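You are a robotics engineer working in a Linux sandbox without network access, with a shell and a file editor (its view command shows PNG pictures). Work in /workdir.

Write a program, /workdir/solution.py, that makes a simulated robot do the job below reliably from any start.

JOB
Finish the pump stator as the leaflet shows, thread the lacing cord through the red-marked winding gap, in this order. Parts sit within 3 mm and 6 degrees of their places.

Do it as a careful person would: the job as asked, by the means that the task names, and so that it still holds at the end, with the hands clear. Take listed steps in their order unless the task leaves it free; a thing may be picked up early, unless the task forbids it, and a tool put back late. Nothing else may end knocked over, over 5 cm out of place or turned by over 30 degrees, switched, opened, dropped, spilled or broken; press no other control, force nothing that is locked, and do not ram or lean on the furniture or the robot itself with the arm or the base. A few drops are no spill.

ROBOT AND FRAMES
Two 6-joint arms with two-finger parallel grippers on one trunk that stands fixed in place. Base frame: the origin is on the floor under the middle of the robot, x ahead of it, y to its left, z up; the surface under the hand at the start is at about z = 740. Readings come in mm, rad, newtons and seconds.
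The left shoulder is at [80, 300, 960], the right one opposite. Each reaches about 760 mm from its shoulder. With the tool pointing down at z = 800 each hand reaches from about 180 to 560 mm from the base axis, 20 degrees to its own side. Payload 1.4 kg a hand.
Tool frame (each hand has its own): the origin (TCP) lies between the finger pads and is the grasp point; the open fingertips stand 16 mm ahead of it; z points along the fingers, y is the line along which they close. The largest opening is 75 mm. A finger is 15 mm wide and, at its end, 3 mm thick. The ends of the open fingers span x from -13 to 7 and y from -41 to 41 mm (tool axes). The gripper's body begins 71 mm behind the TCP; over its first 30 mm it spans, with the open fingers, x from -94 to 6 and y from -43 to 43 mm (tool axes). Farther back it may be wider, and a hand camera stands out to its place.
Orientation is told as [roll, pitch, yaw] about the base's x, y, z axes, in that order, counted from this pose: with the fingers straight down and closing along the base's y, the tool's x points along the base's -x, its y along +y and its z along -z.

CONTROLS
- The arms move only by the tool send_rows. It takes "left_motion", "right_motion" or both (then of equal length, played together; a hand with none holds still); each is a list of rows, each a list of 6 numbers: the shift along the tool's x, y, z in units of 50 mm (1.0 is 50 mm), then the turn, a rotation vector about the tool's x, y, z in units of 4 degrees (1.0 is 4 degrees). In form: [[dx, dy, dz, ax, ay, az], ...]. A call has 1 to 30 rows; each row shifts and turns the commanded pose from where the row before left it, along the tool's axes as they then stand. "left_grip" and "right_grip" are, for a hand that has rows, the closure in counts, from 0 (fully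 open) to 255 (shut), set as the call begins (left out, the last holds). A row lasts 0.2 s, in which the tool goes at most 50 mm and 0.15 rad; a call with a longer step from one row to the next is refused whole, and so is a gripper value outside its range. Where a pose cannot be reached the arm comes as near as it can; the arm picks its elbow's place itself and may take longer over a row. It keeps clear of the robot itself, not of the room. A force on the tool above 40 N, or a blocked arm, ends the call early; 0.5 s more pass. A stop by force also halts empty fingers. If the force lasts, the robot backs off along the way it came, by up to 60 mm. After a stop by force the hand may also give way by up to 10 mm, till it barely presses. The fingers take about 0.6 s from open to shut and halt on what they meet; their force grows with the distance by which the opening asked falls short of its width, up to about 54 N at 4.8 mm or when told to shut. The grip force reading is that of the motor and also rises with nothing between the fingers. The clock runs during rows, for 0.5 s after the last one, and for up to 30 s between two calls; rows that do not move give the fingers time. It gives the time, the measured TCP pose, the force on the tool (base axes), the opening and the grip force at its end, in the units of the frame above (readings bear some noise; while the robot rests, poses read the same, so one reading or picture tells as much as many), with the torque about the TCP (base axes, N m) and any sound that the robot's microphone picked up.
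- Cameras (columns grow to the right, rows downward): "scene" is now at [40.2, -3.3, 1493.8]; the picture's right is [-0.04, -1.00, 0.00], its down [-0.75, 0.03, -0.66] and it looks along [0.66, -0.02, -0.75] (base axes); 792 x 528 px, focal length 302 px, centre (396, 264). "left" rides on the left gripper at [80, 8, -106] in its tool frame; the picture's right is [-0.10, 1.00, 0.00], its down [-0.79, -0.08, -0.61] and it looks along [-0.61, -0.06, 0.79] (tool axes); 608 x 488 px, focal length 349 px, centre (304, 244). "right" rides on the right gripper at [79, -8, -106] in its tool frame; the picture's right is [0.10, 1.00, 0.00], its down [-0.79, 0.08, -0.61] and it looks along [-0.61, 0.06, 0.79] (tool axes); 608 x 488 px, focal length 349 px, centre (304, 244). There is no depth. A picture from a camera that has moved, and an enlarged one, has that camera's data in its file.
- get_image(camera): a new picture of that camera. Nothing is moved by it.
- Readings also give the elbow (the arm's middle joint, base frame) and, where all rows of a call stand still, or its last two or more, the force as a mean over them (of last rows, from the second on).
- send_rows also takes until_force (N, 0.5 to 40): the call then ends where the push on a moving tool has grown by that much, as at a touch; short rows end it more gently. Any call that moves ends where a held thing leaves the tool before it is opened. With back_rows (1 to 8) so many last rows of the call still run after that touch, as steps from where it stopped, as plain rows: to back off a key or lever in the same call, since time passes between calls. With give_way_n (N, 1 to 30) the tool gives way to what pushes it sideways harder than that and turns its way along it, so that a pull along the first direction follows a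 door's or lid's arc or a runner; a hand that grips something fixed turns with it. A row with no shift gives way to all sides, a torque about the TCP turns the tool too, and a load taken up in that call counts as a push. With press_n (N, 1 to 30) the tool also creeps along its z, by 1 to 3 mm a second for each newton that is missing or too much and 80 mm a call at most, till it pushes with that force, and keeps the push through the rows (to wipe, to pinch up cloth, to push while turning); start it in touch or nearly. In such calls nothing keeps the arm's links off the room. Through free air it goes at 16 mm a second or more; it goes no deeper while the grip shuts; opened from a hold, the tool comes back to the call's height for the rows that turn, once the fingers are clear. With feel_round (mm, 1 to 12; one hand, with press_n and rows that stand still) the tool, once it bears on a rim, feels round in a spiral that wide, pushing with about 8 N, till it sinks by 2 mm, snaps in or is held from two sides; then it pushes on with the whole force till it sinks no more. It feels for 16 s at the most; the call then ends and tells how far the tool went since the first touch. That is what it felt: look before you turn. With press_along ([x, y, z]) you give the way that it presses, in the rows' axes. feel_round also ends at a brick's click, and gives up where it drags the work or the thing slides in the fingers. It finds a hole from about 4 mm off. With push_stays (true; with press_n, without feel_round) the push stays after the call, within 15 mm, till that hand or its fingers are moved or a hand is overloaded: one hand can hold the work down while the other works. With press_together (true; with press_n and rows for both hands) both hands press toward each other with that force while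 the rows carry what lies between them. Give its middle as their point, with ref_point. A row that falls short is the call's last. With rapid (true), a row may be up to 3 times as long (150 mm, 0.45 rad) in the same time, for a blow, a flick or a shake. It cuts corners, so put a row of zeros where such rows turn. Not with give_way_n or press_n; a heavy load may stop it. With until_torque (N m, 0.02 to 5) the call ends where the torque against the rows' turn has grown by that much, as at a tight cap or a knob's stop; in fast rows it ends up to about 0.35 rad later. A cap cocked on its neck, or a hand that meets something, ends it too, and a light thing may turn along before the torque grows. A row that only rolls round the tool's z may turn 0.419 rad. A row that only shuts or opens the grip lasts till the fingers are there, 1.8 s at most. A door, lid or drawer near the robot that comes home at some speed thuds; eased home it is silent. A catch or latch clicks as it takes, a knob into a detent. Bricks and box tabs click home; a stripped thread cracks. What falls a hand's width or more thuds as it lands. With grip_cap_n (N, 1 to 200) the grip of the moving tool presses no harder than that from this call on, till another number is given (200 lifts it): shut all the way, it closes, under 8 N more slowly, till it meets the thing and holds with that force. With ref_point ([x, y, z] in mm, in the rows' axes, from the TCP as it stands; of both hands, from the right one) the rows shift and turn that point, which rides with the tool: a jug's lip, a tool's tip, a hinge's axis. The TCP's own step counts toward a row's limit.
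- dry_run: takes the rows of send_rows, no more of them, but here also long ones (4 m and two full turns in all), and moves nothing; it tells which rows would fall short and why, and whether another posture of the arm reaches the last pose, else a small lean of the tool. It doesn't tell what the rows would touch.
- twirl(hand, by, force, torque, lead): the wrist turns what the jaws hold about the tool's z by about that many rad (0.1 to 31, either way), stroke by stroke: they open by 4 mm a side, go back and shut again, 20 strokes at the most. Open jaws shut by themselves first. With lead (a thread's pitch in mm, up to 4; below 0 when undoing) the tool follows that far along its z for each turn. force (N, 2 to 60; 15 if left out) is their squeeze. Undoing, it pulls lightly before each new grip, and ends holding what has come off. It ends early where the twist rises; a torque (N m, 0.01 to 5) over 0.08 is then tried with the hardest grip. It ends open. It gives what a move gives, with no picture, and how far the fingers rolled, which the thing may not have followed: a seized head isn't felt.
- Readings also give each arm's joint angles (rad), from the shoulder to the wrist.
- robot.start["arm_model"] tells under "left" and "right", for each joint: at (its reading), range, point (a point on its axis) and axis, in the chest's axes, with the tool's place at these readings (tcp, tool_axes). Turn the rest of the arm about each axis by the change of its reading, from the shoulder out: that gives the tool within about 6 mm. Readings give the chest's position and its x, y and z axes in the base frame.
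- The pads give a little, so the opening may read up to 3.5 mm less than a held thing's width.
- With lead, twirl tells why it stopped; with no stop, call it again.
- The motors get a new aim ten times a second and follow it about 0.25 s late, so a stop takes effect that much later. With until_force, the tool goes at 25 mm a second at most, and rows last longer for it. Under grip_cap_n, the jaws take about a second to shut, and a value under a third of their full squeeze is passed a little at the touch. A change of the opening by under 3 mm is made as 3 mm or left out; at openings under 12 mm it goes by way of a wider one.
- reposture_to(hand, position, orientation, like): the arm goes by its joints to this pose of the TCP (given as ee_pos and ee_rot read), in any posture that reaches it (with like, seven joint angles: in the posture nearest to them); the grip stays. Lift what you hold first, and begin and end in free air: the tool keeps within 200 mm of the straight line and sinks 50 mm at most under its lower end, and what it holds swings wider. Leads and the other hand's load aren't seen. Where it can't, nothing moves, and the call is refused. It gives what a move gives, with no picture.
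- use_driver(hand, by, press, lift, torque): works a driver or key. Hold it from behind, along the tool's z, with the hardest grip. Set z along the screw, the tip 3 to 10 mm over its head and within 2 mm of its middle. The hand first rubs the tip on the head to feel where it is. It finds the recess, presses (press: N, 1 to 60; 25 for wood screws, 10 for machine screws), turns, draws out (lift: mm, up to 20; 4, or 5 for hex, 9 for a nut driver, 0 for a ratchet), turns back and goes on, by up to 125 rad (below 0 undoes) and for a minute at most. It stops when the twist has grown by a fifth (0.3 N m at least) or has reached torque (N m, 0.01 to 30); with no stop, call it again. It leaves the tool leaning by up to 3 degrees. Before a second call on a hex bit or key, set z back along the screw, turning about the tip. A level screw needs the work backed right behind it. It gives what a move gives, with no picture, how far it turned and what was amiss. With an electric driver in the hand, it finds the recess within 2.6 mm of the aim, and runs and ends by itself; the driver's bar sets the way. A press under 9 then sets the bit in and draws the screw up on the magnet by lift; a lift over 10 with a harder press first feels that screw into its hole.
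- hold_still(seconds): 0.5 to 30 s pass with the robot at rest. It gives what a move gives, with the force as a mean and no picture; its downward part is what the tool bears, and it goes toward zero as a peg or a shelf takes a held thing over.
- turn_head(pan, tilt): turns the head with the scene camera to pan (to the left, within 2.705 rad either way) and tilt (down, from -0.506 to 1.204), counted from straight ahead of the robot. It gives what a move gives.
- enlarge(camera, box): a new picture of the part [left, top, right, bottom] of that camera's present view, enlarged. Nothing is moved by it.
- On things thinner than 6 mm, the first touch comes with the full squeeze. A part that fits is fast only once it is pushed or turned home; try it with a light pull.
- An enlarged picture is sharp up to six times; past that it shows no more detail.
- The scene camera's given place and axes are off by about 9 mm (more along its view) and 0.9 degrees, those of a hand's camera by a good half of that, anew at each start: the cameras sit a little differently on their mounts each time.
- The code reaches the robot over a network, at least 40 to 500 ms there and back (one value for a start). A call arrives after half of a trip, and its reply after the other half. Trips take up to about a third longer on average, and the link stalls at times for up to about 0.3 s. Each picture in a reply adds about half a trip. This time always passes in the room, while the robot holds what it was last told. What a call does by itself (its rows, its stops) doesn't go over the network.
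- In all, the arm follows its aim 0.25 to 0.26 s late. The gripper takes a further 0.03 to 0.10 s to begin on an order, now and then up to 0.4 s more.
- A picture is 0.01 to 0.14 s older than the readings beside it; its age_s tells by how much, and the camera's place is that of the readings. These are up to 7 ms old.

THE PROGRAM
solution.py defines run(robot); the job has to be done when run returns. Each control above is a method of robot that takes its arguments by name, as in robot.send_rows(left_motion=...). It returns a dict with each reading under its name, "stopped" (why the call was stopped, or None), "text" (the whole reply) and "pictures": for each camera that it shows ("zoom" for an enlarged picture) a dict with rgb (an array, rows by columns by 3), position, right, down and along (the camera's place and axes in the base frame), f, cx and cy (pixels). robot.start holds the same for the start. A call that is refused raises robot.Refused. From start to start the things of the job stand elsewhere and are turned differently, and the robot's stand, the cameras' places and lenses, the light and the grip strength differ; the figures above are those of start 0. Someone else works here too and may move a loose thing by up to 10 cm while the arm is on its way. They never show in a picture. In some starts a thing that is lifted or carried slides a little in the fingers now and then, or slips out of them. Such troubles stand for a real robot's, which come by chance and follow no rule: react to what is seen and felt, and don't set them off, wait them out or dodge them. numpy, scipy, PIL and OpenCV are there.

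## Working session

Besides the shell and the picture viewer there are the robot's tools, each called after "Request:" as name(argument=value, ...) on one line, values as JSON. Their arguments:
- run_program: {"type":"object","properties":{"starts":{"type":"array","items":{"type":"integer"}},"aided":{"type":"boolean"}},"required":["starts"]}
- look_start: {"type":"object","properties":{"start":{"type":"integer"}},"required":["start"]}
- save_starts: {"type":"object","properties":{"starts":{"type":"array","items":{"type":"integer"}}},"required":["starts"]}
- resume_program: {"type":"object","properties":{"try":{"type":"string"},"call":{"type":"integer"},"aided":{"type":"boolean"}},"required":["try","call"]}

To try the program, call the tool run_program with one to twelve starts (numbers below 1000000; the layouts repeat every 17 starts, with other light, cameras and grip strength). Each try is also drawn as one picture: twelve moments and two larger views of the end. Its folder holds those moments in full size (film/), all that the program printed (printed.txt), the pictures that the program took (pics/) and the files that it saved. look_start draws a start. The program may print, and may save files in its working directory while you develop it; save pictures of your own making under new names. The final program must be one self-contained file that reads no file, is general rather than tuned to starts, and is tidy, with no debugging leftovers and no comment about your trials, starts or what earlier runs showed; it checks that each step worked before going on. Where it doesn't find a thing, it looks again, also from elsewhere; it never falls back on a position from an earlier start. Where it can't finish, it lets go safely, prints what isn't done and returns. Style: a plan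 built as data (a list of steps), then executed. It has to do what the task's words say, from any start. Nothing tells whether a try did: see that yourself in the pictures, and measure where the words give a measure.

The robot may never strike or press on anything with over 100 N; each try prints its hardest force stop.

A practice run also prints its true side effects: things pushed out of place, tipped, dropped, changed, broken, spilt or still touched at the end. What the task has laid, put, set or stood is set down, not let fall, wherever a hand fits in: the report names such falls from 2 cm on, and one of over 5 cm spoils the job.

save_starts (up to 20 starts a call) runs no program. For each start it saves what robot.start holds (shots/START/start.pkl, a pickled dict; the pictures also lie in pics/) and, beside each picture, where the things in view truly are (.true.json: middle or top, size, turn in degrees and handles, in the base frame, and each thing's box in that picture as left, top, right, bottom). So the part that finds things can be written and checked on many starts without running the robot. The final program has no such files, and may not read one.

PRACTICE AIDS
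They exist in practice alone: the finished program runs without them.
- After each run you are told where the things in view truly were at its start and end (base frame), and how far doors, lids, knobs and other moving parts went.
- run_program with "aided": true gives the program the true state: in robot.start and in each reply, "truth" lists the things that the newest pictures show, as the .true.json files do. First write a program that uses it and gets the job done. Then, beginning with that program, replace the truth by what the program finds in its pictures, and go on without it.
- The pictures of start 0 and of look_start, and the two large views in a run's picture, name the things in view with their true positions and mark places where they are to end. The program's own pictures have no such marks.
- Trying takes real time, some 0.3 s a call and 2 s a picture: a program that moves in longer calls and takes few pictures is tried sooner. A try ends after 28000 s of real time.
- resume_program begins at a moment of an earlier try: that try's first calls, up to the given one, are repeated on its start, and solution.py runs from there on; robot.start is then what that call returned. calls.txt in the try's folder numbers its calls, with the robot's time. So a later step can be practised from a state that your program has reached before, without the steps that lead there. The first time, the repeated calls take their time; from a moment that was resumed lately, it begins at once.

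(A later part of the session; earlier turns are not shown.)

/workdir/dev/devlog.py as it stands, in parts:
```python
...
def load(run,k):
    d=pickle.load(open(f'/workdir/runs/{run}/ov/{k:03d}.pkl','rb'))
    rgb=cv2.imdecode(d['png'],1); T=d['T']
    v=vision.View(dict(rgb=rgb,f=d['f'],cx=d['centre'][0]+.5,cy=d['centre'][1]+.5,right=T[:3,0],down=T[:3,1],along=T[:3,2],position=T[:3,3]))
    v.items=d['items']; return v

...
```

```bash
cd /workdir/dev; cat eyes.py grips.py
```

```text
from bench import *

# ---------------------------------------------------------------- looking


class Eyes(Bench):
    def photo(self, arm, point, span):
        """A picture that covers span mm round the point, from an arm's camera or (None) the head's."""
        T, (f, size) = (arm.camera, arm.lens) if arm else (self.head, self.head_lens)
        local = apply(inv(T), point)
        half = size / 2 / np.clip(size[1] * local[2] / (span * f), 1, 6)
        middle = np.clip(size / 2 + f * local[:2] / max(local[2], 1), half, size - half)
        box = [float(value) for value in (*(middle - half), *(middle + half))]
        view = View(self.robot.enlarge(camera=arm.name if arm else "scene", box=box)["pictures"]["zoom"], T)
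        view.arm = arm
        return view

    def screen(self, view, target):
        """Tell the view what may stand in front of the target."""
        view.screens = [self.solid_for(view.arm, view.T, target)]
        return view

    def solid_for(self, watcher, camera, target):
        def solid(points):
            inside = np.zeros(len(points), bool)
            if target is not self.stator:
                near = (np.abs(points) < 96).all(1)
                inside[near] = self.stator.solid(points[near])
            boxes = [(part.T, part.middle, part.half + 1.5) for part in self.parts if part is not target]
            for T, middle, half in boxes + [(HERE, *rack) for rack in self.racks]:
                if np.linalg.norm(apply(T, middle) - points[0]) < 200:
                    inside |= (np.abs(apply(inv(T), points) - middle) < half).all(1)
            for arm in self.arms:
                if arm is watcher:
                    local = apply(arm.mount @ inv(camera), points)
                    near = (np.abs(local - (-40, 0, -35)) < (55, 65, 56)).all(1)
                    inside[near] |= arm.gripper.distance(local[near], arm.opening) < 0.8
                else:
                    inside |= arm.distance(points, arm.joints, arm.opening) < 2.5
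            return inside
        return solid

    def sight_stator(self, view, tries=1):
        """Set a hand camera's picture right by the stator in it, and learn from that. Gives the fit's covariance."""
        arm = view.arm
        doubt = np.diag(spread(1.5, 0.3) ** 2)
        if not arm.trimmed:
            doubt = 3 * doubt + 2 * self.calibration.doubt(arm, np.zeros(3))
        fit = locate(self.stator, [self.screen(view, self.stator)], HERE, doubt, tries)
        log("stator", arm.name, fit.share, fit.count, twist_to(HERE, fit.T), view=view, items=[(self.stator, fit.T)])
        if fit.count < 20 or fit.share < np.interp(fit.count, (20, 60, 120), (0.8, 0.5, 0.4)):
            return None
        seen = inv(view.T) @ fit.T
        if not arm.trimmed and fit.count > 60:
            self.calibration.learn(arm, seen, fit.covariance)
        arm.trim(inv(arm.camera @ seen))
        view.T = arm.camera
        return fit.covariance

    def vantages(self, arm, point, elevations, distances, count=8000):
        """Camera poses and their joint angles, drawn at random, that show the point clear of the arm's own fingers."""
        def draw(*spans):
            return self.chance.uniform(*np.transpose(spans), (count, len(spans)))

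        looks = Rotation.from_euler("ZYZ", draw((-180, 180), np.add(elevations, 90), (-180, 180)), degrees=True)
        cameras = np.tile(HERE, (count, 1, 1))
        cameras[:, :3, :3] = (looks * Rotation.from_euler("XY", draw((-22, -17), (-22, 22)), degrees=True)).as_matrix()
        cameras[:, :3, 3] = point - looks.apply(Z) * draw(distances)
        cameras = cameras[arm.spare(cameras @ inv(arm.mount)) > 12]
        return cameras, arm.joints_for(cameras @ inv(arm.mount))

    def shown(self, arm, camera, points, target):
        """The share of the points that this arm's camera would see from there."""
        local = apply(inv(camera), points)
        framed = (np.abs(local[:, :2]) < local[:, 2:] * arm.lens[1] / arm.lens[0] / 2.2).all(1)
        return (framed & ~hidden(points, camera[:3, 3], self.solid_for(arm, camera, target))).mean()

    def vantage(self, arm, points, target, cost, elevations, distances, others=()):
        """A cheap posture that shows the points and keeps clear of the other arm in these postures."""
        cameras, postures = self.vantages(arm, points.mean(0), elevations, distances)
        options = []
        for k in np.argsort(cost(unit(points.mean(0) - cameras[:, :3, 3]), postures))[:120]:
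            if self.clearance(arm, postures[k], 25) > 18 and all(self.elbow_room(arm, postures[k], other) > 35 for other in others):
                options.append((self.shown(arm, cameras[k], points, target) - len(options) / 200, k))
                if options[-1][0] > 0.85 or len(options) > 40:
                    break
        if not options:
            raise Trouble(f"the {arm.name} camera has no place to look from")
        log("vantage", arm.name, max(options)[0], len(options), cameras[max(options)[1]][:3, 3] - points.mean(0))
        return postures[max(options)[1]]

    def find_mount(self, arm):
        """Find where the camera sits on its hand from the open fingers in its picture."""
        R = arm.mount[:3, :3]
        doubt = np.diag(spread(1, 0.5) ** 2)
        doubt[:3, :3] = R @ np.diag([5.0, 5.0, 9.0]) ** 2 @ R.T
        view = self.photo(arm, apply(arm.tool, (0, 0, -5)), 125)
        view.T = arm.mount
        fit = locate(Fingers(arm.opening), [view], HERE, doubt, 24, 5)
        log("mount", arm.name, fit.share, twist_to(HERE, fit.T), view=view, items=[(Fingers(arm.opening), fit.T)])
        if fit.share > 0.75:
            self.calibration.set_mount(arm, inv(fit.T) @ arm.mount, fit.covariance)
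        return fit.share > 0.75

    def find_stator(self):
        """Find the copper ring in the head's picture, then the whole stator in an enlarged one."""
        picture = self.robot.get_image(camera="scene")["pictures"]["scene"]
        view = View(picture)
        self.head, self.head_lens = view.told, (view.f, view.size)
        grid = np.stack(np.meshgrid(np.arange(300, 800, 4.0), np.arange(-450, 450, 4.0), 740 - BENCH + 25), -1)[:, :, 0]
        radius = 4 * np.hypot(*np.meshgrid(np.arange(-25, 26), np.arange(-25, 26)))
        ring, beside = np.abs(radius - 60) < 9, (radius < 35) | (np.abs(radius - 89) < 9)
        copper = sample(view.log, view.project(grid)[0]) @ np.float32(COPPER)
        score = cv2.filter2D(copper, -1, ring / ring.sum() - beside / beside.sum())
        peaks = np.argwhere(score == cv2.dilate(score, np.ones((25, 25), np.uint8)))
        for peak in sorted(map(tuple, peaks), key=lambda peak: -score[peak])[:2]:
            view = self.photo(None, grid[peak], 240)
            for yaw in (0, 0, 7, -7, 15, -15):
                guess = shift(grid[peak] - Z * 25) @ turn(Z, yaw)
                fit = locate(self.stator, [view], guess, np.r_[9, 9, 9, np.radians([1, 1, 2])], 20)
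                log("scene", fit.share, fit.count, fit.T[:3, 3], view=view, items=[(self.stator, fit.T)])
                if fit.share > 0.55:
                    self.head = inv(fit.T) @ view.told
                    middle = view.at_height(view.project(fit.T[:3, 3])[0], 740 - BENCH)
                    self.calibration.move_base(inv(shift(middle) @ turn(Z, np.degrees(rotvec(fit.T[:3, :3])[2]) / 2)))
                    return True
        return False

    def calibrate(self, arm, sightings=4):
        """Look at the stator from several unlike postures to learn the arm's errors."""
        options = [joints for joints in self.vantages(arm, Z * 15, (38, 65), (210, 300))[1]
                   if arm.linkage.tool(joints)[2, 3] > 135][:60]
        visited, good = [], 0
        for _ in range(sightings + 4):
            usable = [joints for joints in options if self.clearance(arm, joints) > 25]
            if visited:
                joints = max(usable, key=lambda joints: min(np.linalg.norm(joints - old) for old in visited))
            else:
                joints = min(usable, key=lambda joints: np.abs(joints[4:]).sum())
            visited.append(joints)
            self.travel(arm, joints, 0)
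            good += self.sight_stator(self.photo(arm, Z * 15, 190 if good else 260), 30 if good < 3 else 10) is not None
            if good == sightings:
                return
        raise Trouble(f"the {arm.name} camera could not find the stator")

    def search(self, kind, view, poses, floor, keep=12):
        """Rated fits of this kind of part, posed like one of these but anywhere in the picture; nothing shows under floor."""
        shape, guesses = kind(HERE), []
        view.screens = [lambda points: points[:, 2] < floor]
        for T, column in itertools.product(poses, np.linspace(0.1, 0.9, 5)):
            centre = apply(T, shape.middle)
            middle = view.at_height(view.size * (column, 0.5), centre[2])
            here = shift(middle - centre) @ T
            edges = moved(here, shape.edges(apply(inv(here), view.T[:3, 3])))
            edges = edges[(edges[:, 2] > floor + 1) & (edges[:, 9:] == kind.CUE).all(1)]
            guesses += [(score, shift(way) @ here) for score, way in scan(view, edges, middle, 4)
                        if score > 0.25 and abs(view.project(middle + way)[0][0] / view.size[0] - column) < 0.13]
        fits = [(score, refine(shape, [view], T, np.r_[6, 6, 1.2, np.radians([1.5, 1.5, 5])], (5, 4, 3, 2)))
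                for score, T in sorted(guesses, key=lambda guess: -guess[0])[:keep]]
        return [(score * fit.share, fit) for score, fit in fits]

    def survey(self, wanted):
        """Find the parts that stand in their racks; wanted tells how many there are of each kind."""
        sightings = {kind: [] for kind in wanted}
        for point in [(-60, y, BENCH + 30) for y in (235, -230, -430)]:
            view = self.photo(None, point, 240)
            for kind in wanted:
                sightings[kind] += self.search(kind, view, [shift(0, 0, BENCH + kind.FOOT)], BENCH + kind.RACK, 20)
        for kind, count in wanted.items():
            log(kind.NAME, [(round(m, 2), fit.T[:3, 3].round(1)) for m, fit in sorted(sightings[kind], key=lambda s: -s[0])][:10])
            found = []
            for merit, fit in sorted(sightings[kind], key=lambda sighting: -sighting[0]):
                place = fit.T[:3, 3]
                if np.hypot(*place[:2]) > 100 and all(np.hypot(*(place - part.T[:3, 3])[:2]) > 20 for part in self.parts + found):
                    found.append(kind(fit.T, racked=True))
            if issubclass(kind, RedSleeve):
                others = [part.centre for part in self.parts if isinstance(part, Sleeve)]
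                found.sort(key=lambda part: np.linalg.norm(part.centre - np.mean(others, 0)) > 90)
            self.parts += found[:count]
        self.racks = [(np.r_[part.T[:2, 3], BENCH + part.RACK / 2], np.array([25, 28, part.RACK / 2])) for part in self.parts]
        first = max((part.T[:3, 3] * (1, 1, 0) for part in self.parts if isinstance(part, Separator)), key=lambda place: place[1])
        self.racks += [(first + middle + Z * BENCH, np.array(half)) for middle, half in Separator.RACK_END]

    def find_bodkin(self, point):
        view = self.photo(None, point, 240)
        poses = [shift(Z * (BENCH + 10)) @ turn(Z, yaw) @ Bodkin.lying() for yaw in range(0, 360, 6)]
        fits = self.search(Bodkin, view, poses, BENCH)
        merit, fit = max(fits, key=lambda rated: rated[0] * rated[1].merit, default=(0, None))
        log("bodkin", [(round(m, 2), round(f.merit, 2), apply(f.T, Z * 29).round(), f.T[:3, 2].round(2)) for m, f in fits[:5]],
            view=view, items=[(Bodkin(HERE), fit.T)] if fit else [])
        return fit.T if merit > 0.2 else None
from eyes import *

# ---------------------------------------------------------------- choosing grips


def scarce(margin, ample, weight):
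    """The cost of a margin that is less than ample."""
    return weight * max(1 / margin - 1 / ample, 0)


class Hold:
    """A way to hold a part: the tool's pose in the part's frame, and the width between the pads."""

    def __init__(self, T, width, cost=0.0):
        self.T, self.width, self.cost = T, width, cost


def pinch(height, heading, tilt, bite):
    """The tool's pose with its fingertips bite mm beyond a part's middle line at this height."""
    return shift(Z * height) @ tool_axes(heading, tilt) @ shift(Z * (bite - Gripper.TIP))


def sheet_pinch(side, along, tilt, dip=7.0):
    """Pads on a separator's faces, coming from one side, their lowest corner dip mm under its top edge."""
    slope = np.tan(np.radians(tilt))
    behind, ahead = min(17 - along, dip * slope), min(17 + along, dip / slope, 12 * np.cos(np.radians(tilt)))
    middle = along + (behind - ahead) / 2
    chord = shift(-X * Separator.RADIUS) @ station(side * np.degrees(middle / Separator.RADIUS), Separator.RADIUS)
    corner = shift(0, side * (along - middle), Separator.LENGTH - dip)
    return chord @ corner @ tool_axes(-90 * side, tilt) @ shift(-Gripper.FRONT, 0, -Gripper.TIP)


@functools.lru_cache(None)
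def holds_for(kind):
    if kind is Wedge:
        holds = [Hold(pinch(59, 0, tilt, 5), 9, abs(tilt - 53) / 4) for tilt in (20, 35, 44, 47, 50, 53, 56, 59, 62, 65, 80)]
        holds += [Hold(pinch(31, 0, tilt, 5), 9, 2) for tilt in (70, 90, 110)]
        holds += [Hold(pinch(height, 0, 90, 1.2), 9, 8) for height in (31, 50)]
    elif kind is Separator:
        holds = [Hold(sheet_pinch(side, along, tilt), 1, abs(tilt - 45) / 8 + abs(along) / 10)
                 for side in (-1, 1) for along in (-12, -4, 4, 11) for tilt in (26, 34, 42, 50, 58, 64, 70, 74, 78)]
    else:
        holds = [Hold(pinch(41, 0, tilt, 5), 7.6, abs(tilt - 50) / 6) for tilt in range(35, 72, 5)]
        holds += [Hold(pinch(height, 0, 90, 3.5), 7.6, 8) for height in (8, 37)]
    return [Hold(S @ hold.T, hold.width, hold.cost) for S in kind.symmetries() for hold in holds]


class Seat:
    """Where a part belongs: its pose, how far it slides in, and between which lifts it may be let go."""

    def __init__(self, name, kind, T, stroke, lifts, ways):
        self.name, self.kind, self.T, self.stroke = name, kind, T, stroke
        self.least, self.drop = lifts
        self.ways = [(T @ way, cost) for way, cost in ways]


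def wedge_seat(angle):
    stroke = Wedge.LENGTH - Stator.WEDGE_REST
    return Seat(f"slot wedge at {angle:g} degrees", Wedge, station(angle, Stator.SLOT, -stroke), stroke, (27, 36), [(HERE, 0)])


def separator_seat(angle):
    ways = [(turn(Y, lean), lean / 2) for lean in range(0, 25, 4)]
    return Seat(f"phase separator at {angle:g} degrees", Separator, station(angle, Stator.GROOVE, Stator.GROOVE_FLOOR),
                Stator.RING[3] - Stator.GROOVE_FLOOR, (3, 9), ways)


def sleeve_seat(kind):
    ways = [(turn(Z, angle), 0) for angle in range(0, 360, 15)]
    return Seat(f"{kind.NAME} on its lead", kind, station(Stator.LEADS[kind.COLOUR], Stator.LEAD, Stator.COLLAR_TOP),
                Stator.LEAD_TOP - Stator.COLLAR_TOP, (3, 18), ways)


# The (arm, hold) pairs in turn, the pose that the last one leads to, the lift at which it lets go,
# and the part to begin with at its pose.
Chain = collections.namedtuple("Chain", "links way lift part start", defaults=(None, None, None))


class Planner(Eyes):
    """Finds a chain of holds, from hand to hand if need be, that takes a part into its seat."""

    GAPE, BACK_OFF, HOVER, APPROACH = 13.0, 35.0, 11.0, 40.0
    HANDOVER = 25.0

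    def __init__(self, robot):
        super().__init__(robot)
        self.stances, self.meetings, self.finger_gaps = {}, {}, {}

    def room_at(self, arm, T, opening, part):
        return self.clearance(arm, arm.joints_for(T), opening, (part,), False)

    def delivery_cost(self, arm, hold, seat, way, part):
        """The cost of leading a part to this pose with this hold, and the lift at which to let it go."""
        mouth = shift(Z * seat.stroke) @ way
        gap = self.room_at(arm, shift(Z * seat.drop) @ way @ hold.T, hold.width + 3, part)
        for up in (0, self.HOVER) if gap > 0.3 else ():
            gap = min(gap, self.room_at(arm, shift(Z * up) @ mouth @ hold.T, hold.width, part))
        unseen = hidden(mouth[None, :3, 3] + Z * 2, (mouth @ hold.T @ arm.mount)[:3, 3], self.stator.solid).any()
        options = [(np.inf, None)]
        for lift in np.arange(seat.drop, seat.least - 0.1, -3.0):
            T = shift(Z * lift) @ way @ hold.T
            gap = min(gap, self.room_at(arm, T, hold.width + 3, part)) if gap > 0.3 else gap
            if gap <= 0.3 or arm.spare(T) < 4:
                break
            options.append((8 * unseen + (lift - seat.least) / 2 + scarce(gap, 3.8, 16), lift))
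        return min(options, key=lambda option: option[0])

    def pick_poses(self, tool):
        return np.array([tool, tool @ shift(-Z * self.BACK_OFF), shift(Z * 45) @ tool])

    def pick_cost(self, arm, T, hold, part):
        gap = self.room_at(arm, T @ hold.T, hold.width, part)
        for tool in self.pick_poses(T @ hold.T)[:2] if gap > 0 else ():
            gap = min(gap, self.room_at(arm, tool, hold.width + self.GAPE, part))
        return scarce(gap + 0.5, 6, 6) if gap > 0 else np.inf

    def handover_cost(self, giver, given, taken):
        gap = self.finger_gap(giver, given, giver.partner, taken)
        return scarce(gap, 12, 50) if gap > 3 and self.meeting(giver, given, taken) is not None else np.inf

    def finger_gap(self, giver, given, taker, taken):
        """The least gap between two hands that hold the same part, or come to it or leave it."""
        key = giver.name, given.T.tobytes(), taken.T.tobytes()
        if key not in self.finger_gaps:
            gaps = []
            for first, one, second, other in ((giver, given, taker, taken), (taker, taken, giver, given)):
                for back, gape in ((0, 0), (0, self.GAPE), (self.BACK_OFF / 2, self.GAPE)):
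                    if min(gaps, default=1) > 0:
                        balls = first.gripper.balls(one.width + gape)[::2]
                        points = apply(inv(other.T) @ one.T @ shift(-Z * back), balls[:, :3])
                        gaps.append((second.gripper.distance(points, other.width) - balls[:, 3]).min())
            self.finger_gaps[key] = min(gaps)
        return self.finger_gaps[key]

    def meeting(self, giver, given, taken):
        """A pose of the giver's tool, low over the bench's free middle, at which the other hand can take over."""
        key = giver.name, given.T.tobytes(), taken.T.tobytes()
        if key not in self.meetings:
            self.meetings[key] = self.find_meeting(giver, given, giver.partner, taken)
        return self.meetings[key]

    def find_meeting(self, giver, given, taker, taken):
        if giver.name not in self.stances:
            middle = (giver.linkage.root[:3, 3] + taker.linkage.root[:3, 3]) / 2
            tools = np.tile(HERE, (40000, 1, 1))
            tools[:, :3, :3] = Rotation.from_quat(self.chance.normal(size=(len(tools), 4))).as_matrix()
            tools[:, :3, 3] = self.chance.uniform((-230, middle[1] - 70, 10), (-130, middle[1] + 70, 150), (len(tools), 3))
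            self.stances[giver.name] = tools[np.minimum(giver.spare(tools), giver.spare(tools @ shift(-Z * self.BACK_OFF))) > 20]
        tools = self.stances[giver.name]
        others = tools @ inv(given.T) @ taken.T
        spares = np.min([giver.spare(tools), taker.spare(others), taker.spare(others @ shift(-Z * self.BACK_OFF))], 0)
        merits = np.minimum(spares, 45) - tools[:, 2, 3] / 8
        openings = given.width + self.GAPE, taken.width + self.GAPE
        for k in [k for k in np.argsort(-merits)[:25] if spares[k] > 14]:
            own, other = giver.joints_for(tools[k]), taker.joints_for(others[k])
            if (min(self.clearance(arm, joints, 25, carrying=False) for arm, joints in ((giver, own), (taker, other))) > 25
                    and self.elbow_room(giver, own, other, openings) > 1):
                return tools[k]
        return None

    def chain(self, seat, parts, holder=None):
        """The cheapest chain into the seat, searched backward; costly checks wait till their turn comes."""
        holds = {arm: holds_for(seat.kind) + [arm.hold] * (arm is holder) for arm in self.arms}
        queue, order, settled = [], itertools.count(), set()

        def offer(cost, chain, check=None):
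            if cost < np.inf:
                heapq.heappush(queue, (cost, next(order), chain, check))

        ways = np.array([way for way, _ in seat.ways])
        for arm in self.arms:
            for hold in holds[arm]:
                spares = np.min([arm.spare(shift(Z * lift) @ ways @ hold.T) for lift in (seat.drop, seat.stroke + self.APPROACH)], 0)
                for (way, cost), spare in zip(seat.ways, spares):
                    if spare > 4:
                        offer(hold.cost + cost + scarce(spare, 45, 60), Chain([(arm, hold)], way), "delivery")
        while queue:
            cost, _, chain, check = heapq.heappop(queue)
            arm, hold = chain.links[0]
            if check == "pick":
                offer(cost + self.pick_cost(arm, chain.start, hold, chain.part), chain)
            elif chain.part:
                log("chain", cost, [(arm.name, holds[arm].index(hold)) for arm, hold in chain.links], chain.lift)
                return chain
            elif (arm, hold) in settled:
                continue
            elif check == "delivery":
                extra, lift = self.delivery_cost(arm, hold, seat, chain.way, holder and holder.held)
                offer(cost + extra, chain._replace(lift=lift))
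            elif check == "handover":
                offer(cost + self.handover_cost(arm, hold, chain.links[1][1]), chain)
            else:
                settled.add((arm, hold))
                if arm is holder and hold is holder.hold:
                    offer(cost, chain._replace(part=holder.held))
                for part in [] if holder else parts:
                    for T in part.twins():
                        spare = arm.spare(self.pick_poses(T @ hold.T)).min()
                        if spare > 6:
                            offer(cost + scarce(spare, 45, 60), chain._replace(part=part, start=T), "pick")
                for before in holds[arm.partner] if len(chain.links) < 4 else ():
                    if before.T[:3, 2] @ hold.T[:3, 2] < 0.2:
                        offer(cost + self.HANDOVER + before.cost,
                              chain._replace(links=[(arm.partner, before)] + chain.links), "handover")
        raise Trouble("no grip takes it there")
```

```bash
cd /workdir/dev; cat work.py devlog.py off.py e8.py e10.py ov.py py; cat ../solution.py
```

```text
from grips import *

# ---------------------------------------------------------------- handling parts


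class Hands(Planner):
    DRIFT = np.diag(spread(0.8, 0.4) ** 2)
    SNUG = np.r_[1.2, 0.4, 1.2, np.radians([1, 2, 1])]
    SLID = np.r_[5, 0.4, 5, np.radians([1.5, 10, 1.5])]

    def look_at(self, arm, part, doubt, tries=1):
        """Find a part in a hand's own picture, as that arm's readings place it."""
        stray = np.sqrt(np.diag(doubt)[:3].max())
        view = self.screen(self.photo(arm, part.centre, part.LENGTH + 25 + 5 * stray), part)
        fit = locate(part, [view], part.T, doubt, tries)
        log("look", arm.name, part.NAME, fit.share, fit.count, twist_to(part.T, fit.T),
            np.sqrt(np.diag(fit.covariance))[:3] if fit.count else None, view=view, items=[(part, fit.T)])
        if fit.share < 0.55 or fit.count < 15:
            return None
        part.T = fit.T
        return fit

    def settle(self, arm, goal, tolerance, tries=5):
        """Bring the tool to the goal by its readings."""
        arm.glide(goal)
        for _ in range(tries):
            miss = twist_to(arm.tool, goal)
            log("settle", miss)
            if np.linalg.norm(miss[:3] * (1, 1, 0.7)) < tolerance:
                break
            arm.glide(nudged(arm.aim, miss * (0.8, 0.8, 0.8, 0, 0, 0)))

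    def lookout(self, arm, part, tool, opening):
        """A posture near this hold from which the part is seen from another side."""
        for side, up in ((70, 35), (-70, 35), (40, 35), (-40, 35), (70, 0), (-70, 0), (0, 35)):
            T = shift(Z * up) @ tool @ shift(0, side, -self.BACK_OFF - 10)
            joints = arm.joints_for(T)
            if arm.spare(T) > 6 and self.clearance(arm, joints, opening) > 14 and (
                    not arm.partner.held or self.elbow_room(arm, joints) > 20):
                return joints
        return arm.joints_for(tool @ shift(-Z * self.BACK_OFF))

    def grasp(self, arm, part, hold, doubt):
        """Steer the open hand onto a part by its own pictures, and shut it."""
        opening = hold.width + self.GAPE
        self.travel(arm, self.lookout(arm, part, part.T @ hold.T, opening), opening)
        fit = self.look_at(arm, part, np.diag(doubt ** 2), 8)
        if not fit:
            raise Trouble(f"the {part.NAME} is not where it was")
        self.travel(arm, arm.joints_for(part.T @ hold.T @ shift(-Z * self.BACK_OFF)))
        self.settle(arm, part.T @ hold.T @ shift(-Z * 14), 2.5)
        self.look_at(arm, part, fit.covariance + 2 * self.DRIFT, 3)
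        self.settle(arm, part.T @ hold.T, 1.2)
        astray = twist_to(HERE, inv(part.T @ hold.T) @ arm.tool)
        arm.rest(5, opening=0)
        log("closed", arm.opening, astray, arm.force)
        if not -3.5 < arm.opening - hold.width < 2:
            raise Trouble(f"the fingers missed the {part.NAME}")
        arm.keep(part, Hold(hold.T @ nudged(HERE, astray * (1, 0, 1, 0, 1, 0)), hold.width))

    def fit_held(self, arm, view):
        """Find the held part in its own hand's picture; True if it has slid in the fingers."""
        part, tool = arm.held, view.T @ inv(arm.mount)
        prior = tool @ inv(arm.hold.T)
        lever = leverage(tool, prior[:3, 3])
        snug, slid = (lever @ np.diag(doubt ** 2) @ lever.T for doubt in (self.SNUG, self.SLID))
        self.screen(view, part)
        fit = refine(part, [view], tool @ arm.in_hand, snug, (8, 5, 3, 2), prior)
        other = locate(part, [view], prior, slid, 8, 2)
        moved_on = other.share > fit.share + 0.08 and other.count > fit.count + 6
        log("held", part.NAME, fit.share, fit.count, twist_to(HERE, inv(prior) @ fit.T), "| wide", other.share, other.count,
            twist_to(HERE, inv(prior) @ other.T), "SLID" * int(moved_on), view=view, items=[(part, (other if moved_on else fit).T)])
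        if moved_on:
            fit, arm.hold = other, Hold(inv(other.T) @ tool, arm.hold.width)
        if fit.share < 0.3:
            raise Trouble(f"the {part.NAME} is not in the fingers")
        arm.in_hand, part.T = inv(tool) @ fit.T, fit.T
        return moved_on

    def inspect(self, arm):
        part = arm.held
        part.T = arm.tool @ arm.in_hand
        self.fit_held(arm, self.photo(arm, part.centre, part.LENGTH + 40))

    def pick(self, chain):
        (arm, hold), part = chain.links[0], chain.part
        self.travel(arm.partner, self.parked(arm.partner))
        part.T = chain.start
        self.grasp(arm, part, hold, np.r_[7, 7, 2.5, np.radians([2, 2, 2])])
        arm.glide(shift(Z * 40) @ arm.aim, 6)
        self.inspect(arm)

    def hand_over(self, chain):
        (giver, given), (taker, taken) = chain.links[:2]
        part = giver.held
        self.travel(giver, giver.joints_for(self.meeting(giver, given, taken)))
        part.T = giver.tool @ giver.in_hand
        checkpoint(self, "meeting")
        self.grasp(taker, part, taken, spread(4, 2))
        giver.let_go(self.GAPE)
        giver.glide(giver.aim @ shift(-Z * (self.BACK_OFF + 10)))
        self.inspect(taker)

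    def measure(self, arm, seat, span=125):
        """Set the held part's pose right by one picture of it with the stator."""
        part = arm.held
        part.T = arm.tool @ arm.in_hand
        view = self.photo(arm, (part.centre + seat.T[:3, 3] + Z * seat.stroke) / 2, span)
        sighted = self.sight_stator(view, 4 if arm.trimmed else 16)
        slid = self.fit_held(arm, view)
        return sighted, slid

    def lower(self, arm, goal, step, force=3.5, steer=0.6):
        """Lead the held part down to the goal by the readings; False if it bears on something first."""
        part = arm.held
        for _ in range(20):
            part.T = arm.tool @ arm.in_hand
            miss = twist_to(part.T, goal)
            log("  lower", miss[:3] @ goal[:3, :3], "lag", twist_to(arm.aim, arm.tool)[:3], arm.force)
            if miss[2] > -1.2:
                return True
            if arm.force[2] > force:
                return False
            turning = miss[3:] * (np.linalg.norm(miss[3:]) > np.radians(1))
            change = np.r_[steer * miss[:2], max(miss[2], min(miss[2] / 2, -2.5), -step), steer * turning]
            if not arm.glide(nudged(part.T, change) @ inv(part.T) @ arm.aim, pause=2):
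                return False
        return False

    def insert(self, chain, seat):
        arm = chain.links[0][0]
        part = arm.held

        def over(lift):
            return shift(Z * lift) @ chain.way

        def at():
            offset = twist_to(over(seat.stroke), part.T)
            return np.r_[offset[:3] @ seat.T[:3, :3], offset[3:] @ seat.T[:3, :3]]

        self.travel(arm.partner, self.parked(arm.partner))
        self.travel(arm, arm.joints_for(over(seat.stroke + self.APPROACH) @ inv(arm.in_hand)))
        checkpoint(self, "approach")
        self.measure(arm, seat, 200)
        log("AT", at())
        self.lower(arm, over(seat.stroke + self.HOVER), 14)
        entry = max(seat.stroke - 8, chain.lift)
        for stray in (0, 0, 1, -1, 2, -2):
            aside = shift(stray * unit((part.centre - arm.camera[:3, 3]) * (1, 1, 0)))
            self.measure(arm, seat)
            log("AT", at())
            self.lower(arm, aside @ over(seat.stroke + 4), 3)
            self.measure(arm, seat)
            log("AT", at())
            checkpoint(self, "mouth")
            self.lower(arm, aside @ over(entry), 3)
            log("ENTRY", at())
            if at()[2] < -3:
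                break
            arm.glide(shift(Z * 18) @ arm.aim, 5)
        else:
            raise Trouble(f"the {part.NAME} would not go in")
        self.lower(arm, over(chain.lift), 7, 6, 0.2)
        log("RELEASE", at())
        checkpoint(self, "release")
        log("before", view=self.photo(arm, part.centre, 100), items=[(part, part.T)])
        arm.let_go(5)
        part.T, part.seated = seat.T, True
        arm.glide(shift(Z * (seat.stroke + 25 - chain.lift)) @ arm.aim, 6)
        view = self.photo(arm, apply(seat.T, Z * part.LENGTH), 150)
        self.sight_stator(view, 6)
        fit = refine(part, [self.screen(view, part)], seat.T, spread(2, 3))
        log("SEATED", fit.share, fit.count, twist_to(HERE, inv(seat.T) @ fit.T), view=view, items=[(part, fit.T)])
        log_truth(part.NAME)

    def place(self, seat):
        for _ in range(8):
            holder = next((arm for arm in self.arms if arm.held), None)
            chain = self.chain(seat, [part for part in self.parts if isinstance(part, seat.kind) and not part.seated], holder)
            if not holder:
                self.pick(chain)
            elif len(chain.links) > 1:
                self.hand_over(chain)
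            else:
                return self.insert(chain, seat)
"""development logging: log() prints to log.txt and keeps overlays"""
import builtins,time,os,pickle,cv2,numpy as np
import vision
np.set_printoptions(precision=2,suppress=True,linewidth=200)
T0=time.time(); N=[0]; STATE={}
def fmt(a):
    if isinstance(a,(float,np.floating)): return f'{a:.2f}'
    if isinstance(a,np.ndarray) and a.shape==(6,) and STATE.get('deg',True): return str(np.r_[a[:3],np.degrees(a[3:])])
    return str(a).replace('np.float64','').replace('np.float32','').replace('array','')
def overlay(view,items):
    im=view.rgb.copy()
    for shape,T in items:
        e=vision.seen_edges(shape,T,view)
        if len(e)==0: continue
        e=vision.moved(T,e); px,n,_=vision.image_edges(view,e); off,st=vision.seek_edges(view,e,2.5)
        for p,o,s in zip(px,off,st):
            cv2.circle(im,(int(round(p[0])),int(round(p[1]))),1,(0,255,0) if s>0.2 and abs(o)<1.2 else (255,0,255),-1)
    return im[::-1,::-1] if view.size[0]<700 else im
def log(*a,view=None,items=()):
    tag=''
    if view is not None and not STATE.get('offline'):
        os.makedirs('ov',exist_ok=True); N[0]+=1; tag=f'[ov{N[0]}]'
        cv2.imwrite(f'ov/{N[0]:03d}.jpg',overlay(view,items)[:,:,::-1])
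        pickle.dump(dict(png=cv2.imencode('.png',view.rgb)[1],f=view.f,centre=view.centre,T=view.T,items=[(type(s).__name__,T) for s,T in items]),open(f'ov/{N[0]:03d}.pkl','wb'))
    line=f"{time.time()-T0:5.0f} c{STATE.get('calls',0)} t{STATE.get('time',0):.0f} "+' '.join(fmt(x) for x in a)+' '+tag
    if STATE.get('offline'): print(line)
    else:
        with open('log.txt','a') as f: f.write(line+'\n')
builtins.log=log
class Spy:
    """counts calls, keeps the truth"""
    def __init__(s,robot):
        s.r=robot; s.start=robot.start; s.Refused=robot.Refused; s.truth=robot.start.get('truth')
        log('wall clock',time.time())
    def __getattr__(s,name):
        def call(**k):
            r=getattr(s.r,name)(**k); STATE['calls']=STATE.get('calls',0)+1
            if 'time' in r: STATE['time']=r['time']
            if r.get('truth'): s.truth=STATE['truth']=r['truth']
            if r.get('stopped'): log('STOPPED',r['stopped'])
            snd=[l for l in r.get('text','').split('\n') if 'sound' in l or 'heard' in l or 'short' in l]
            if snd: log('TEXT',snd)
            return r
        return call
import copy
def checkpoint(b,tag=''):
    """save the program's state beside the number of calls made"""
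    if STATE.get('offline'): return
    holders=[b]+b.arms; robot=b.robot
    for h in holders: h.robot=None
    try:
        os.makedirs('cp',exist_ok=True); pickle.dump(b,open(f"cp/{STATE['calls']}.pkl",'wb'))
    finally:
        for h in holders: h.robot=robot
    log('CHECKPOINT',STATE['calls'],tag)
builtins.checkpoint=checkpoint
def restore(robot,run,call,cls=None):
    b=pickle.load(open(f'/workdir/runs/{run}/cp/{call}.pkl','rb')); STATE['calls']=call
    if cls: b.__class__=cls
    for h in [b]+b.arms: h.robot=robot
    for a in b.arms:
        if not hasattr(a,'trimming'): a.trimming,a.trimmed=np.eye(4),False
    for p in b.parts: p.__dict__={**type(p)(p.T).__dict__,**p.__dict__}
    return b
def load(run,k):
    d=pickle.load(open(f'/workdir/runs/{run}/ov/{k:03d}.pkl','rb'))
    rgb=cv2.imdecode(d['png'],1); T=d['T']
    v=vision.View(dict(rgb=rgb,f=d['f'],cx=d['centre'][0]+.5,cy=d['centre'][1]+.5,right=T[:3,0],down=T[:3,1],along=T[:3,2],position=T[:3,3]))
    v.items=d['items']; return v

def log_truth(name):
    for t in STATE.get('truth',[]) if isinstance(STATE.get('truth',[]),list) else STATE['truth']['things']:
        if name.split()[-1] in t['name'] and t.get('centre',[0,0,0])[2]>795 or 'bodkin' in name and 'bodkin' in t['name']:
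            log('TRUTH',t['name'],t.get('centre'),'yaw',t.get('yaw'),'tilt',t.get('tilt'),t.get('foot_top_z'))
builtins.log_truth=log_truth
import devlog,pickle,time
devlog.STATE['offline']=True
from grips import *
class R: pass
def bench(S,cls=Planner):
    r=R(); r.start=pickle.load(open('/workdir/shots/0/start.pkl','rb'))
    b=cls(r); b.calibration.move_base(shift(-S[0]+5,-S[1]+5,-835))
    for k in range(6): b.parts.append(Wedge(shift(-49,140+36*k,-87)))
    for k in range(3): b.parts.append(Separator(shift(-69,-245-48*k,-83)))
    for k,c in enumerate((BlueSleeve,RedSleeve,YellowSleeve)): b.parts.append(c(shift(-70,-390-37*k,-75)))
    b.racks=[(np.r_[p.T[:2,3],BENCH+p.RACK/2],np.array([25,28,p.RACK/2])) for p in b.parts]
    for a in b.arms: a.read=b.parked(a).copy(); a.told=a.read.copy()
    return b
LAY=[(600,50),(550,50),(550,0),(600,0),(550,100),(500,150),(550,-50),(600,-50)]
def describe(kind,h):
    T=h.T; tip=apply(T,(0,0,16)); return f"[tip {tip.round(0)} z {T[:3,2].round(2)} x {T[:3,0].round(1)}]"
if __name__=='__main__':
  import sys
  devlog.builtins.log=lambda *a,**k: None
  for i in map(int,sys.argv[1].split(',')):
    S=LAY[i]; b=bench(S); print(S)
    seats=[wedge_seat(a) for a in Stator.OPEN_SLOTS[3:]]+[separator_seat(a) for a in eval(sys.argv[2])]+[sleeve_seat(k) for k in (RedSleeve,YellowSleeve,BlueSleeve)]
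    loose=list(b.parts)
    for seat in seats:
        t=time.time()
        try:
            c=b.chain(seat,[p for p in loose if isinstance(p,seat.kind)]); links,part=c.links,c.part
            d=(b.delivery_cost(*links[-1],seat,c.way,None)[0],c.way,c.lift); H=holds_for(seat.kind)
            gaps=[round(b.finger_gap(a,h,a2,h2)) for (a,h),(a2,h2) in zip(links,links[1:])]
            tool=shift(Z*d[2])@d[1]@links[-1][1].T; arm=links[-1][0]
            print(f'{seat.name:34} y={part.T[1,3]:.0f}',[(a.name[0],H.index(h)) for a,h in links],gaps,f'cost {d[0]:.0f} lift {d[2]:.0f} lean {apart(d[1],seat.T)[1]:.0f} tilt {np.degrees(np.arccos(-links[-1][1].T[2,2])):.0f} gap {b.room_at(arm,tool,links[-1][1].width+3,part):.1f} spare {arm.spare(tool):.0f}  {time.time()-t:.1f}s')
        except Trouble as e:
            print(seat.name,e,f'{time.time()-t:.1f}s'); part=[p for p in loose if isinstance(p,seat.kind)][0]
        loose.remove(part); part.T=seat.T
import devlog
from work import *
def setup(robot,cls):
    b=cls(robot)
    for arm in b.arms:
        ok=b.find_mount(arm)
        arm.follow(arm.swing(arm.told,b.parked(arm)))
        if not ok: b.find_mount(arm)
    assert b.find_stator()
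    b.survey({BlueSleeve:1,YellowSleeve:1,RedSleeve:1,Separator:3,Wedge:6})
    for arm in b.arms[::-1]:
        b.calibrate(arm); log('offsets',list(np.degrees(arm.offsets).round(2)),arm.linkage.root[:3,3])
        if arm.name=='right': b.travel(arm,b.parked(arm))
    checkpoint(b,'setup')
    return b
def run(robot):
    robot=devlog.Spy(robot); b=devlog.restore(robot,'012_start0',29); arm,other=b.arms
    seat=WedgeSeat(-33.75); H=pinch(59,0,55,5)
    part=min([p for p in b.parts if isinstance(p,Wedge)],key=lambda p:p.T[1,3])
    b.post(other,arm,arm.joints_for(seat.above(56)@H),seat.above(51)[:3,3],0)
    b.travel(arm,arm.joints_for(shift(Z*12)@part.T@H@shift(-Z*30)),22)
    part.T=b.look_at(arm,part,spread(6,2),8).T
    b.settle(arm,part.T@H@shift(-Z*10),1.5)
    part.T=b.look_at(arm,part,spread(2,1.5)).T
    b.settle(arm,part.T@H)
    part.T=b.look_at(arm,part,spread(1.5,1.5)).T
    log('miss',twist_to(arm.tool,part.T@H))
    arm.rest(5,opening=0); log('closed',arm.opening,twist_to(arm.aim,arm.tool),arm.force)
    part.T=b.look_at(arm,part,spread(1.5,1.5)).T
    arm.held,arm.in_hand=part,inv(arm.tool)@part.T
    for k in range(4):
        arm.glide(shift(Z*8)@arm.aim,4); log('lift',arm.opening,twist_to(arm.aim,arm.tool),arm.force)
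    part.T=arm.tool@arm.in_hand
    part.T=b.look_at(arm,part,spread(1.5,2)).T; arm.in_hand=inv(arm.tool)@part.T
    log('in hand vs plan',twist_to(HERE,H@arm.in_hand))
    checkpoint(b,'lifted')
    b.travel(arm,arm.joints_for(shift(-8*seat.T[:3,0])@seat.above(95)@inv(arm.in_hand)))
    arm.glide(shift(-2*seat.T[:3,0])@seat.above(60)@inv(arm.in_hand),6)
    point=seat.above(51)[:3,3]
    for lift in (57,55,55):
        b.measure(arm,point,spread(1.5,2)); miss=twist_to(part.T,seat.above(lift)); log('MISS',miss,part.T[2,3])
        arm.glide(seat.above(lift)@inv(part.T)@arm.aim,3)
    checkpoint(b,'hover')
    b.measure(arm,point,spread(1.5,2)); log('MISS',twist_to(part.T,seat.above(55)))
    for k in range(3):
        arm.glide(shift(-Z*3)@arm.aim,2); log('down',twist_to(arm.aim,arm.tool),arm.force)
    b.measure(arm,point,spread(1.5,2)); log('AT',twist_to(seat.above(51),part.T))
    checkpoint(b,'tried')
    if part.T[2,3]<-1.5:
        for k in range(5):
            arm.glide(shift(-Z*4)@arm.aim,2); lag=twist_to(arm.aim,arm.tool); log('down',lag,arm.force)
            if lag[2]>7: break
        b.measure(arm,point,spread(1.5,2)); log('AT',twist_to(seat.above(51),part.T))
        arm.rest(4,opening=15); arm.held=None
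        arm.glide(shift(Z*10)@arm.aim@shift(-Z*20))
        v=b.photo(other,point,100); log('after',view=v)
        checkpoint(b,'released')
import devlog,traceback
from e8 import *
def run(robot):
    robot=devlog.Spy(robot); b=setup(robot,Hands)
    seats=[separator_seat(a) for a in Stator.POCKETS]+[sleeve_seat(k) for k in (RedSleeve,YellowSleeve,BlueSleeve)]
    for seat in seats:
        log('=====',seat.name)
        try: b.place(seat)
        except Trouble as e:
            log('TROUBLE',e); return
        checkpoint(b,'placed')
import sys,cv2
from sheet import sheet
run=sys.argv[1]; idx=[int(a) for a in sys.argv[2].split(',')]
sheet([cv2.imread(f'/workdir/runs/{run}/ov/{i:03d}.jpg')[:,:,::-1] for i in idx],'/tmp/s.png',int(sys.argv[3]) if len(sys.argv)>3 else 2,idx,float(sys.argv[4]) if len(sys.argv)>4 else 1)
#!/bin/bash
OMP_NUM_THREADS=1 PYTHONPATH=/workdir/dev:$PYTHONPATH exec python3 "$@"
import sys
sys.path.insert(0,'/workdir/dev')
from e10 import run
```

```bash
cd /workdir; ls runs; ls runs/017_start24 runs/017_start24/film; ls shots | head -30; ls pics; free -m; python3 -c "
import json
d=json.load(open('shots/0/pics/000_scene.true.json')) if False else None
"; ls shots/0 shots/0/pics
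```

```text
002_start0
003_start7
004_start7
005_start7
006_start0
007_start16
008_start0
008_start19
008_start24
009_start0
009_start19
010_start0
010_start19
011_start0
012_start0
012_start19
013_start0
014_start0
015_start0
016_start0
016_start18
016_start28
017_start0
017_start18
017_start24
runs/017_start24:
calls.txt
cp
film
film.png
log.txt
ov
pics
printed.txt
solution.py

runs/017_start24/film:
00_0s.png
01_18s.png
02_46s.png
03_78s.png
04_96s.png
05_118s.png
06_156s.png
07_193s.png
08_226s.png
09_266s.png
10_316s.png
11_353s.png
0
1
10
11
12
13
14
15
16
2
3
4
5
6
7
8
9
               total        used        free      shared  buff/cache   available
Mem:            3984         310        3710          13         174        3674
Swap:              0           0           0
shots/0:
pics
start.pkl

shots/0/pics:
000_left.json
000_left.png
000_left.true.json
000_right.json
000_right.png
000_right.true.json
000_scene.json
000_scene.png
000_scene.true.json
```

View /workdir/start0/pics/000_scene.png

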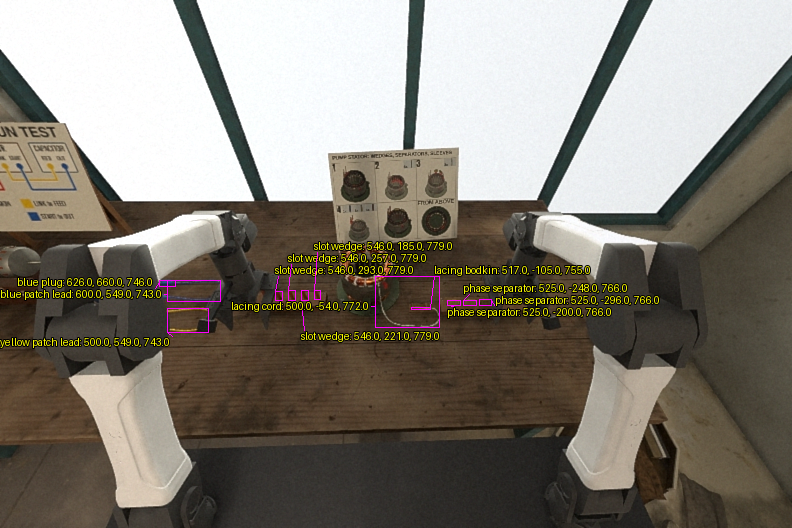

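View /workdir/runs/017_start24/film.png

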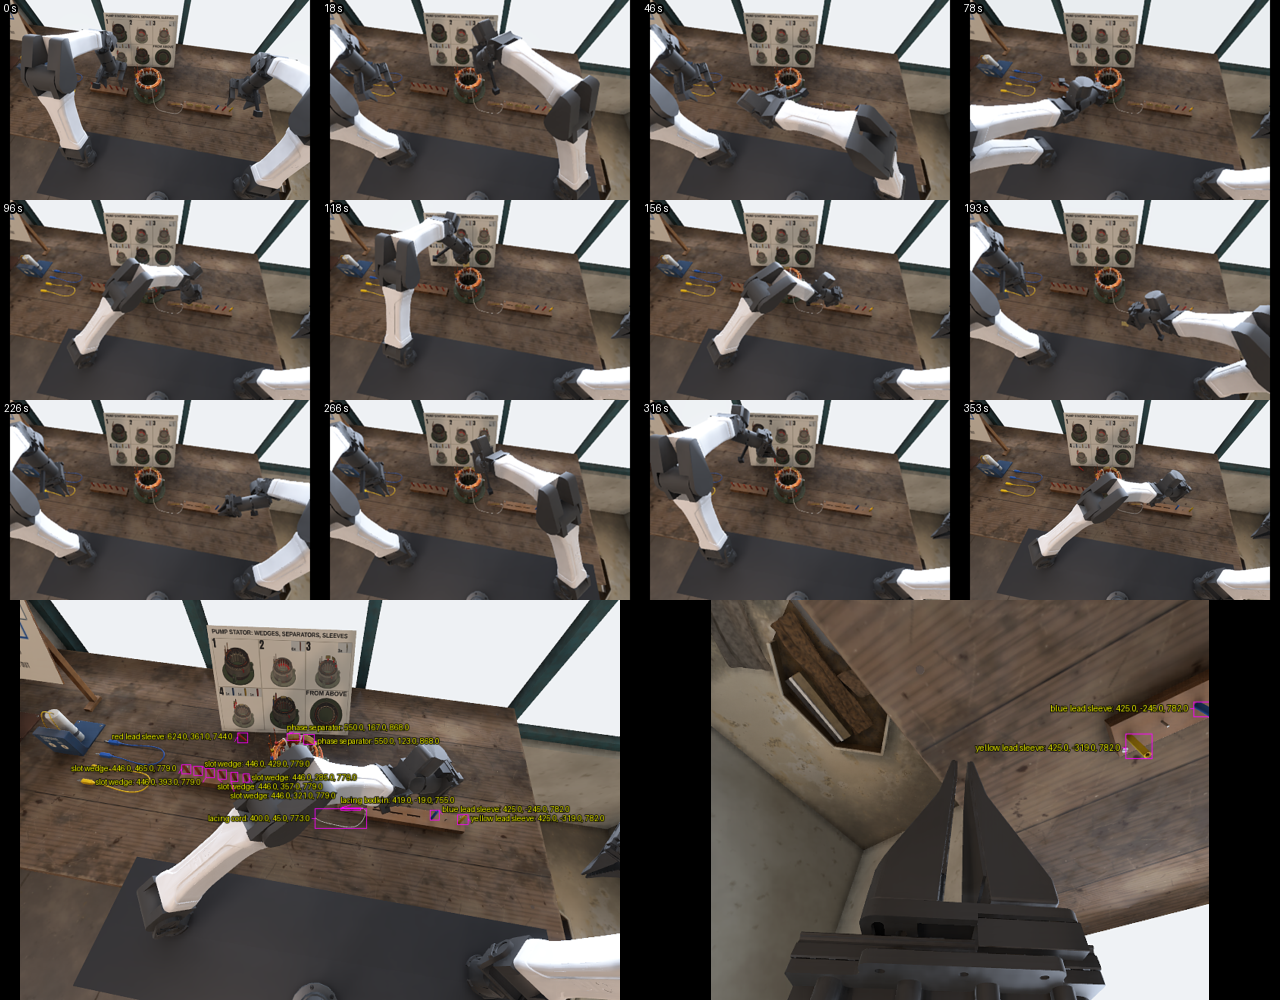

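```bash
cd /workdir; ls /tmp/*.pkl; ls runs/002_start0/pics | head -40; cat dev/sheet.py; cat shots/0/pics/000_scene.true.json | head -80
```

```text
/tmp/016_start0.pkl
/tmp/016_start18.pkl
/tmp/016_start28.pkl
/tmp/017_start24.pkl
/tmp/V.pkl
/tmp/tops.pkl
000_left.json
000_left.png
000_right.json
000_right.png
000_scene.json
000_scene.png
001_zoom.json
001_zoom.png
002_zoom.json
002_zoom.png
003_zoom.json
003_zoom.png
004_zoom.json
004_zoom.png
005_zoom.json
005_zoom.png
006_zoom.json
006_zoom.png
007_zoom.json
007_zoom.png
008_zoom.json
008_zoom.png
import sys,pickle,cv2,numpy as np
def sheet(ims,out,cols=2,labels=None,scale=1):
    H=max(i.shape[0] for i in ims); W=max(i.shape[1] for i in ims)
    rows=(len(ims)+cols-1)//cols; m=np.zeros((rows*H,cols*W,3),np.uint8)
    for k,i in enumerate(ims):
        i=np.ascontiguousarray(i).copy()
        if labels: cv2.putText(i,str(labels[k]),(4,18),0,0.6,(255,255,0),2)
        m[k//cols*H:k//cols*H+i.shape[0],k%cols*W:k%cols*W+i.shape[1]]=i
    if scale!=1: m=cv2.resize(m,None,fx=scale,fy=scale,interpolation=cv2.INTER_AREA)
    cv2.imwrite(out,m[:,:,::-1])
if __name__=='__main__':
    P=pickle.load(open(sys.argv[1]+'/pics.pkl','rb'))
    if len(sys.argv)==2:
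        for i,p in enumerate(P): print(i,p['cam'],p['tag'],p['rgb'].shape,p['f'])
    else:
        idx=[int(a) for a in sys.argv[2].split(',')]
        sheet([P[i]['rgb'] if P[i]['cam']=='scene' else P[i]['rgb'][::-1,::-1] for i in idx],'/tmp/s.png',int(sys.argv[3]) if len(sys.argv)>3 else 2,idx,float(sys.argv[4]) if len(sys.argv)>4 else 1)
{"time_s": 0.0, "things": [{"name": "slot wedge", "centre": [546.0, 365.0, 779.0], "size": [9.0, 3.0, 62.0], "yaw": -90.0, "tilt": 2, "foot_top_z": [748.0, 810.0]}, {"name": "slot wedge", "centre": [546.0, 329.0, 779.0], "size": [9.0, 3.0, 62.0], "yaw": -90.0, "tilt": 2, "foot_top_z": [748.0, 810.0]}, {"name": "slot wedge", "centre": [546.0, 293.0, 779.0], "size": [9.0, 3.0, 62.0], "yaw": -90.0, "tilt": 2, "foot_top_z": [748.0, 810.0], "box": [275, 291, 282, 300]}, {"name": "slot wedge", "centre": [546.0, 257.0, 779.0], "size": [9.0, 3.0, 62.0], "yaw": -90.0, "tilt": 2, "foot_top_z": [748.0, 810.0], "box": [288, 290, 295, 300]}, {"name": "slot wedge", "centre": [546.0, 221.0, 779.0], "size": [9.0, 3.0, 62.0], "yaw": -90.0, "tilt": 2, "foot_top_z": [748.0, 810.0], "box": [301, 290, 308, 300]}, {"name": "slot wedge", "centre": [546.0, 185.0, 779.0], "size": [9.0, 3.0, 62.0], "yaw": -90.0, "tilt": 2, "foot_top_z": [748.0, 810.0], "box": [314, 290, 320, 299]}, {"name": "phase separator", "centre": [525.0, -200.0, 766.0], "size": [34.0, 3.0, 28.0], "yaw": -90.0, "tilt": 0, "foot_top_z": [752.0, 780.0], "box": [447, 300, 460, 305]}, {"name": "phase separator", "centre": [525.0, -248.0, 766.0], "size": [34.0, 3.0, 28.0], "yaw": -90.0, "tilt": 0, "foot_top_z": [752.0, 780.0], "box": [463, 300, 476, 305]}, {"name": "phase separator", "centre": [525.0, -296.0, 766.0], "size": [34.0, 3.0, 28.0], "yaw": -90.0, "tilt": 0, "foot_top_z": [752.0, 780.0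], "box": [479, 299, 491, 305]}, {"name": "blue lead sleeve", "centre": [525.0, -345.0, 782.0], "size": [8.0, 8.0, 45.0], "yaw": -90.0, "tilt": 0, "foot_top_z": [760.0, 805.0]}, {"name": "lacing cord", "centre": [500.0, -54.0, 772.0], "corners": [[511.0, -155.0, 747.0], [551.0, 23.0, 862.0], [502.0, -5.0, 746.0], [471.0, -144.0, 741.0]], "top_z": 868.0, "box": [375, 276, 439, 327]}, {"name": "red-marked winding gap", "top": [554.0, 4.0, 843.0], "size": [13.0, 16.0], "yaw": -45.0}, {"name": "lacing bodkin", "centre": [517.0, -105.0, 755.0], "size": [58.0, 5.0, 3.0], "yaw": -91.0, "tilt": 0, "foot_top_z": [754.0, 757.0], "box": [411, 307, 430, 309]}, {"name": "yellow patch lead", "centre": [500.0, 549.0, 743.0], "corners": [[478.0, 490.0, 742.0], [522.0, 490.0, 742.0], [526.0, 631.0, 746.0], [474.0, 631.0, 746.0]], "top_z": 746.0, "box": [167, 308, 208, 332]}, {"name": "blue patch lead", "centre": [600.0, 549.0, 743.0], "corners": [[578.0, 490.0, 742.0], [622.0, 490.0, 742.0], [626.0, 631.0, 746.0], [574.0, 631.0, 746.0]], "top_z": 746.0, "box": [167, 280, 220, 301]}, {"name": "blue plug", "centre": [626.0, 660.0, 746.0], "size": [13.0, 13.0, 60.0], "yaw": 0.0, "tilt": 90, "foot_top_z": [740.0, 753.0], "box": [159, 280, 175, 286]}]}
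```

View /workdir/runs/002_start0/pics/001_zoom.png

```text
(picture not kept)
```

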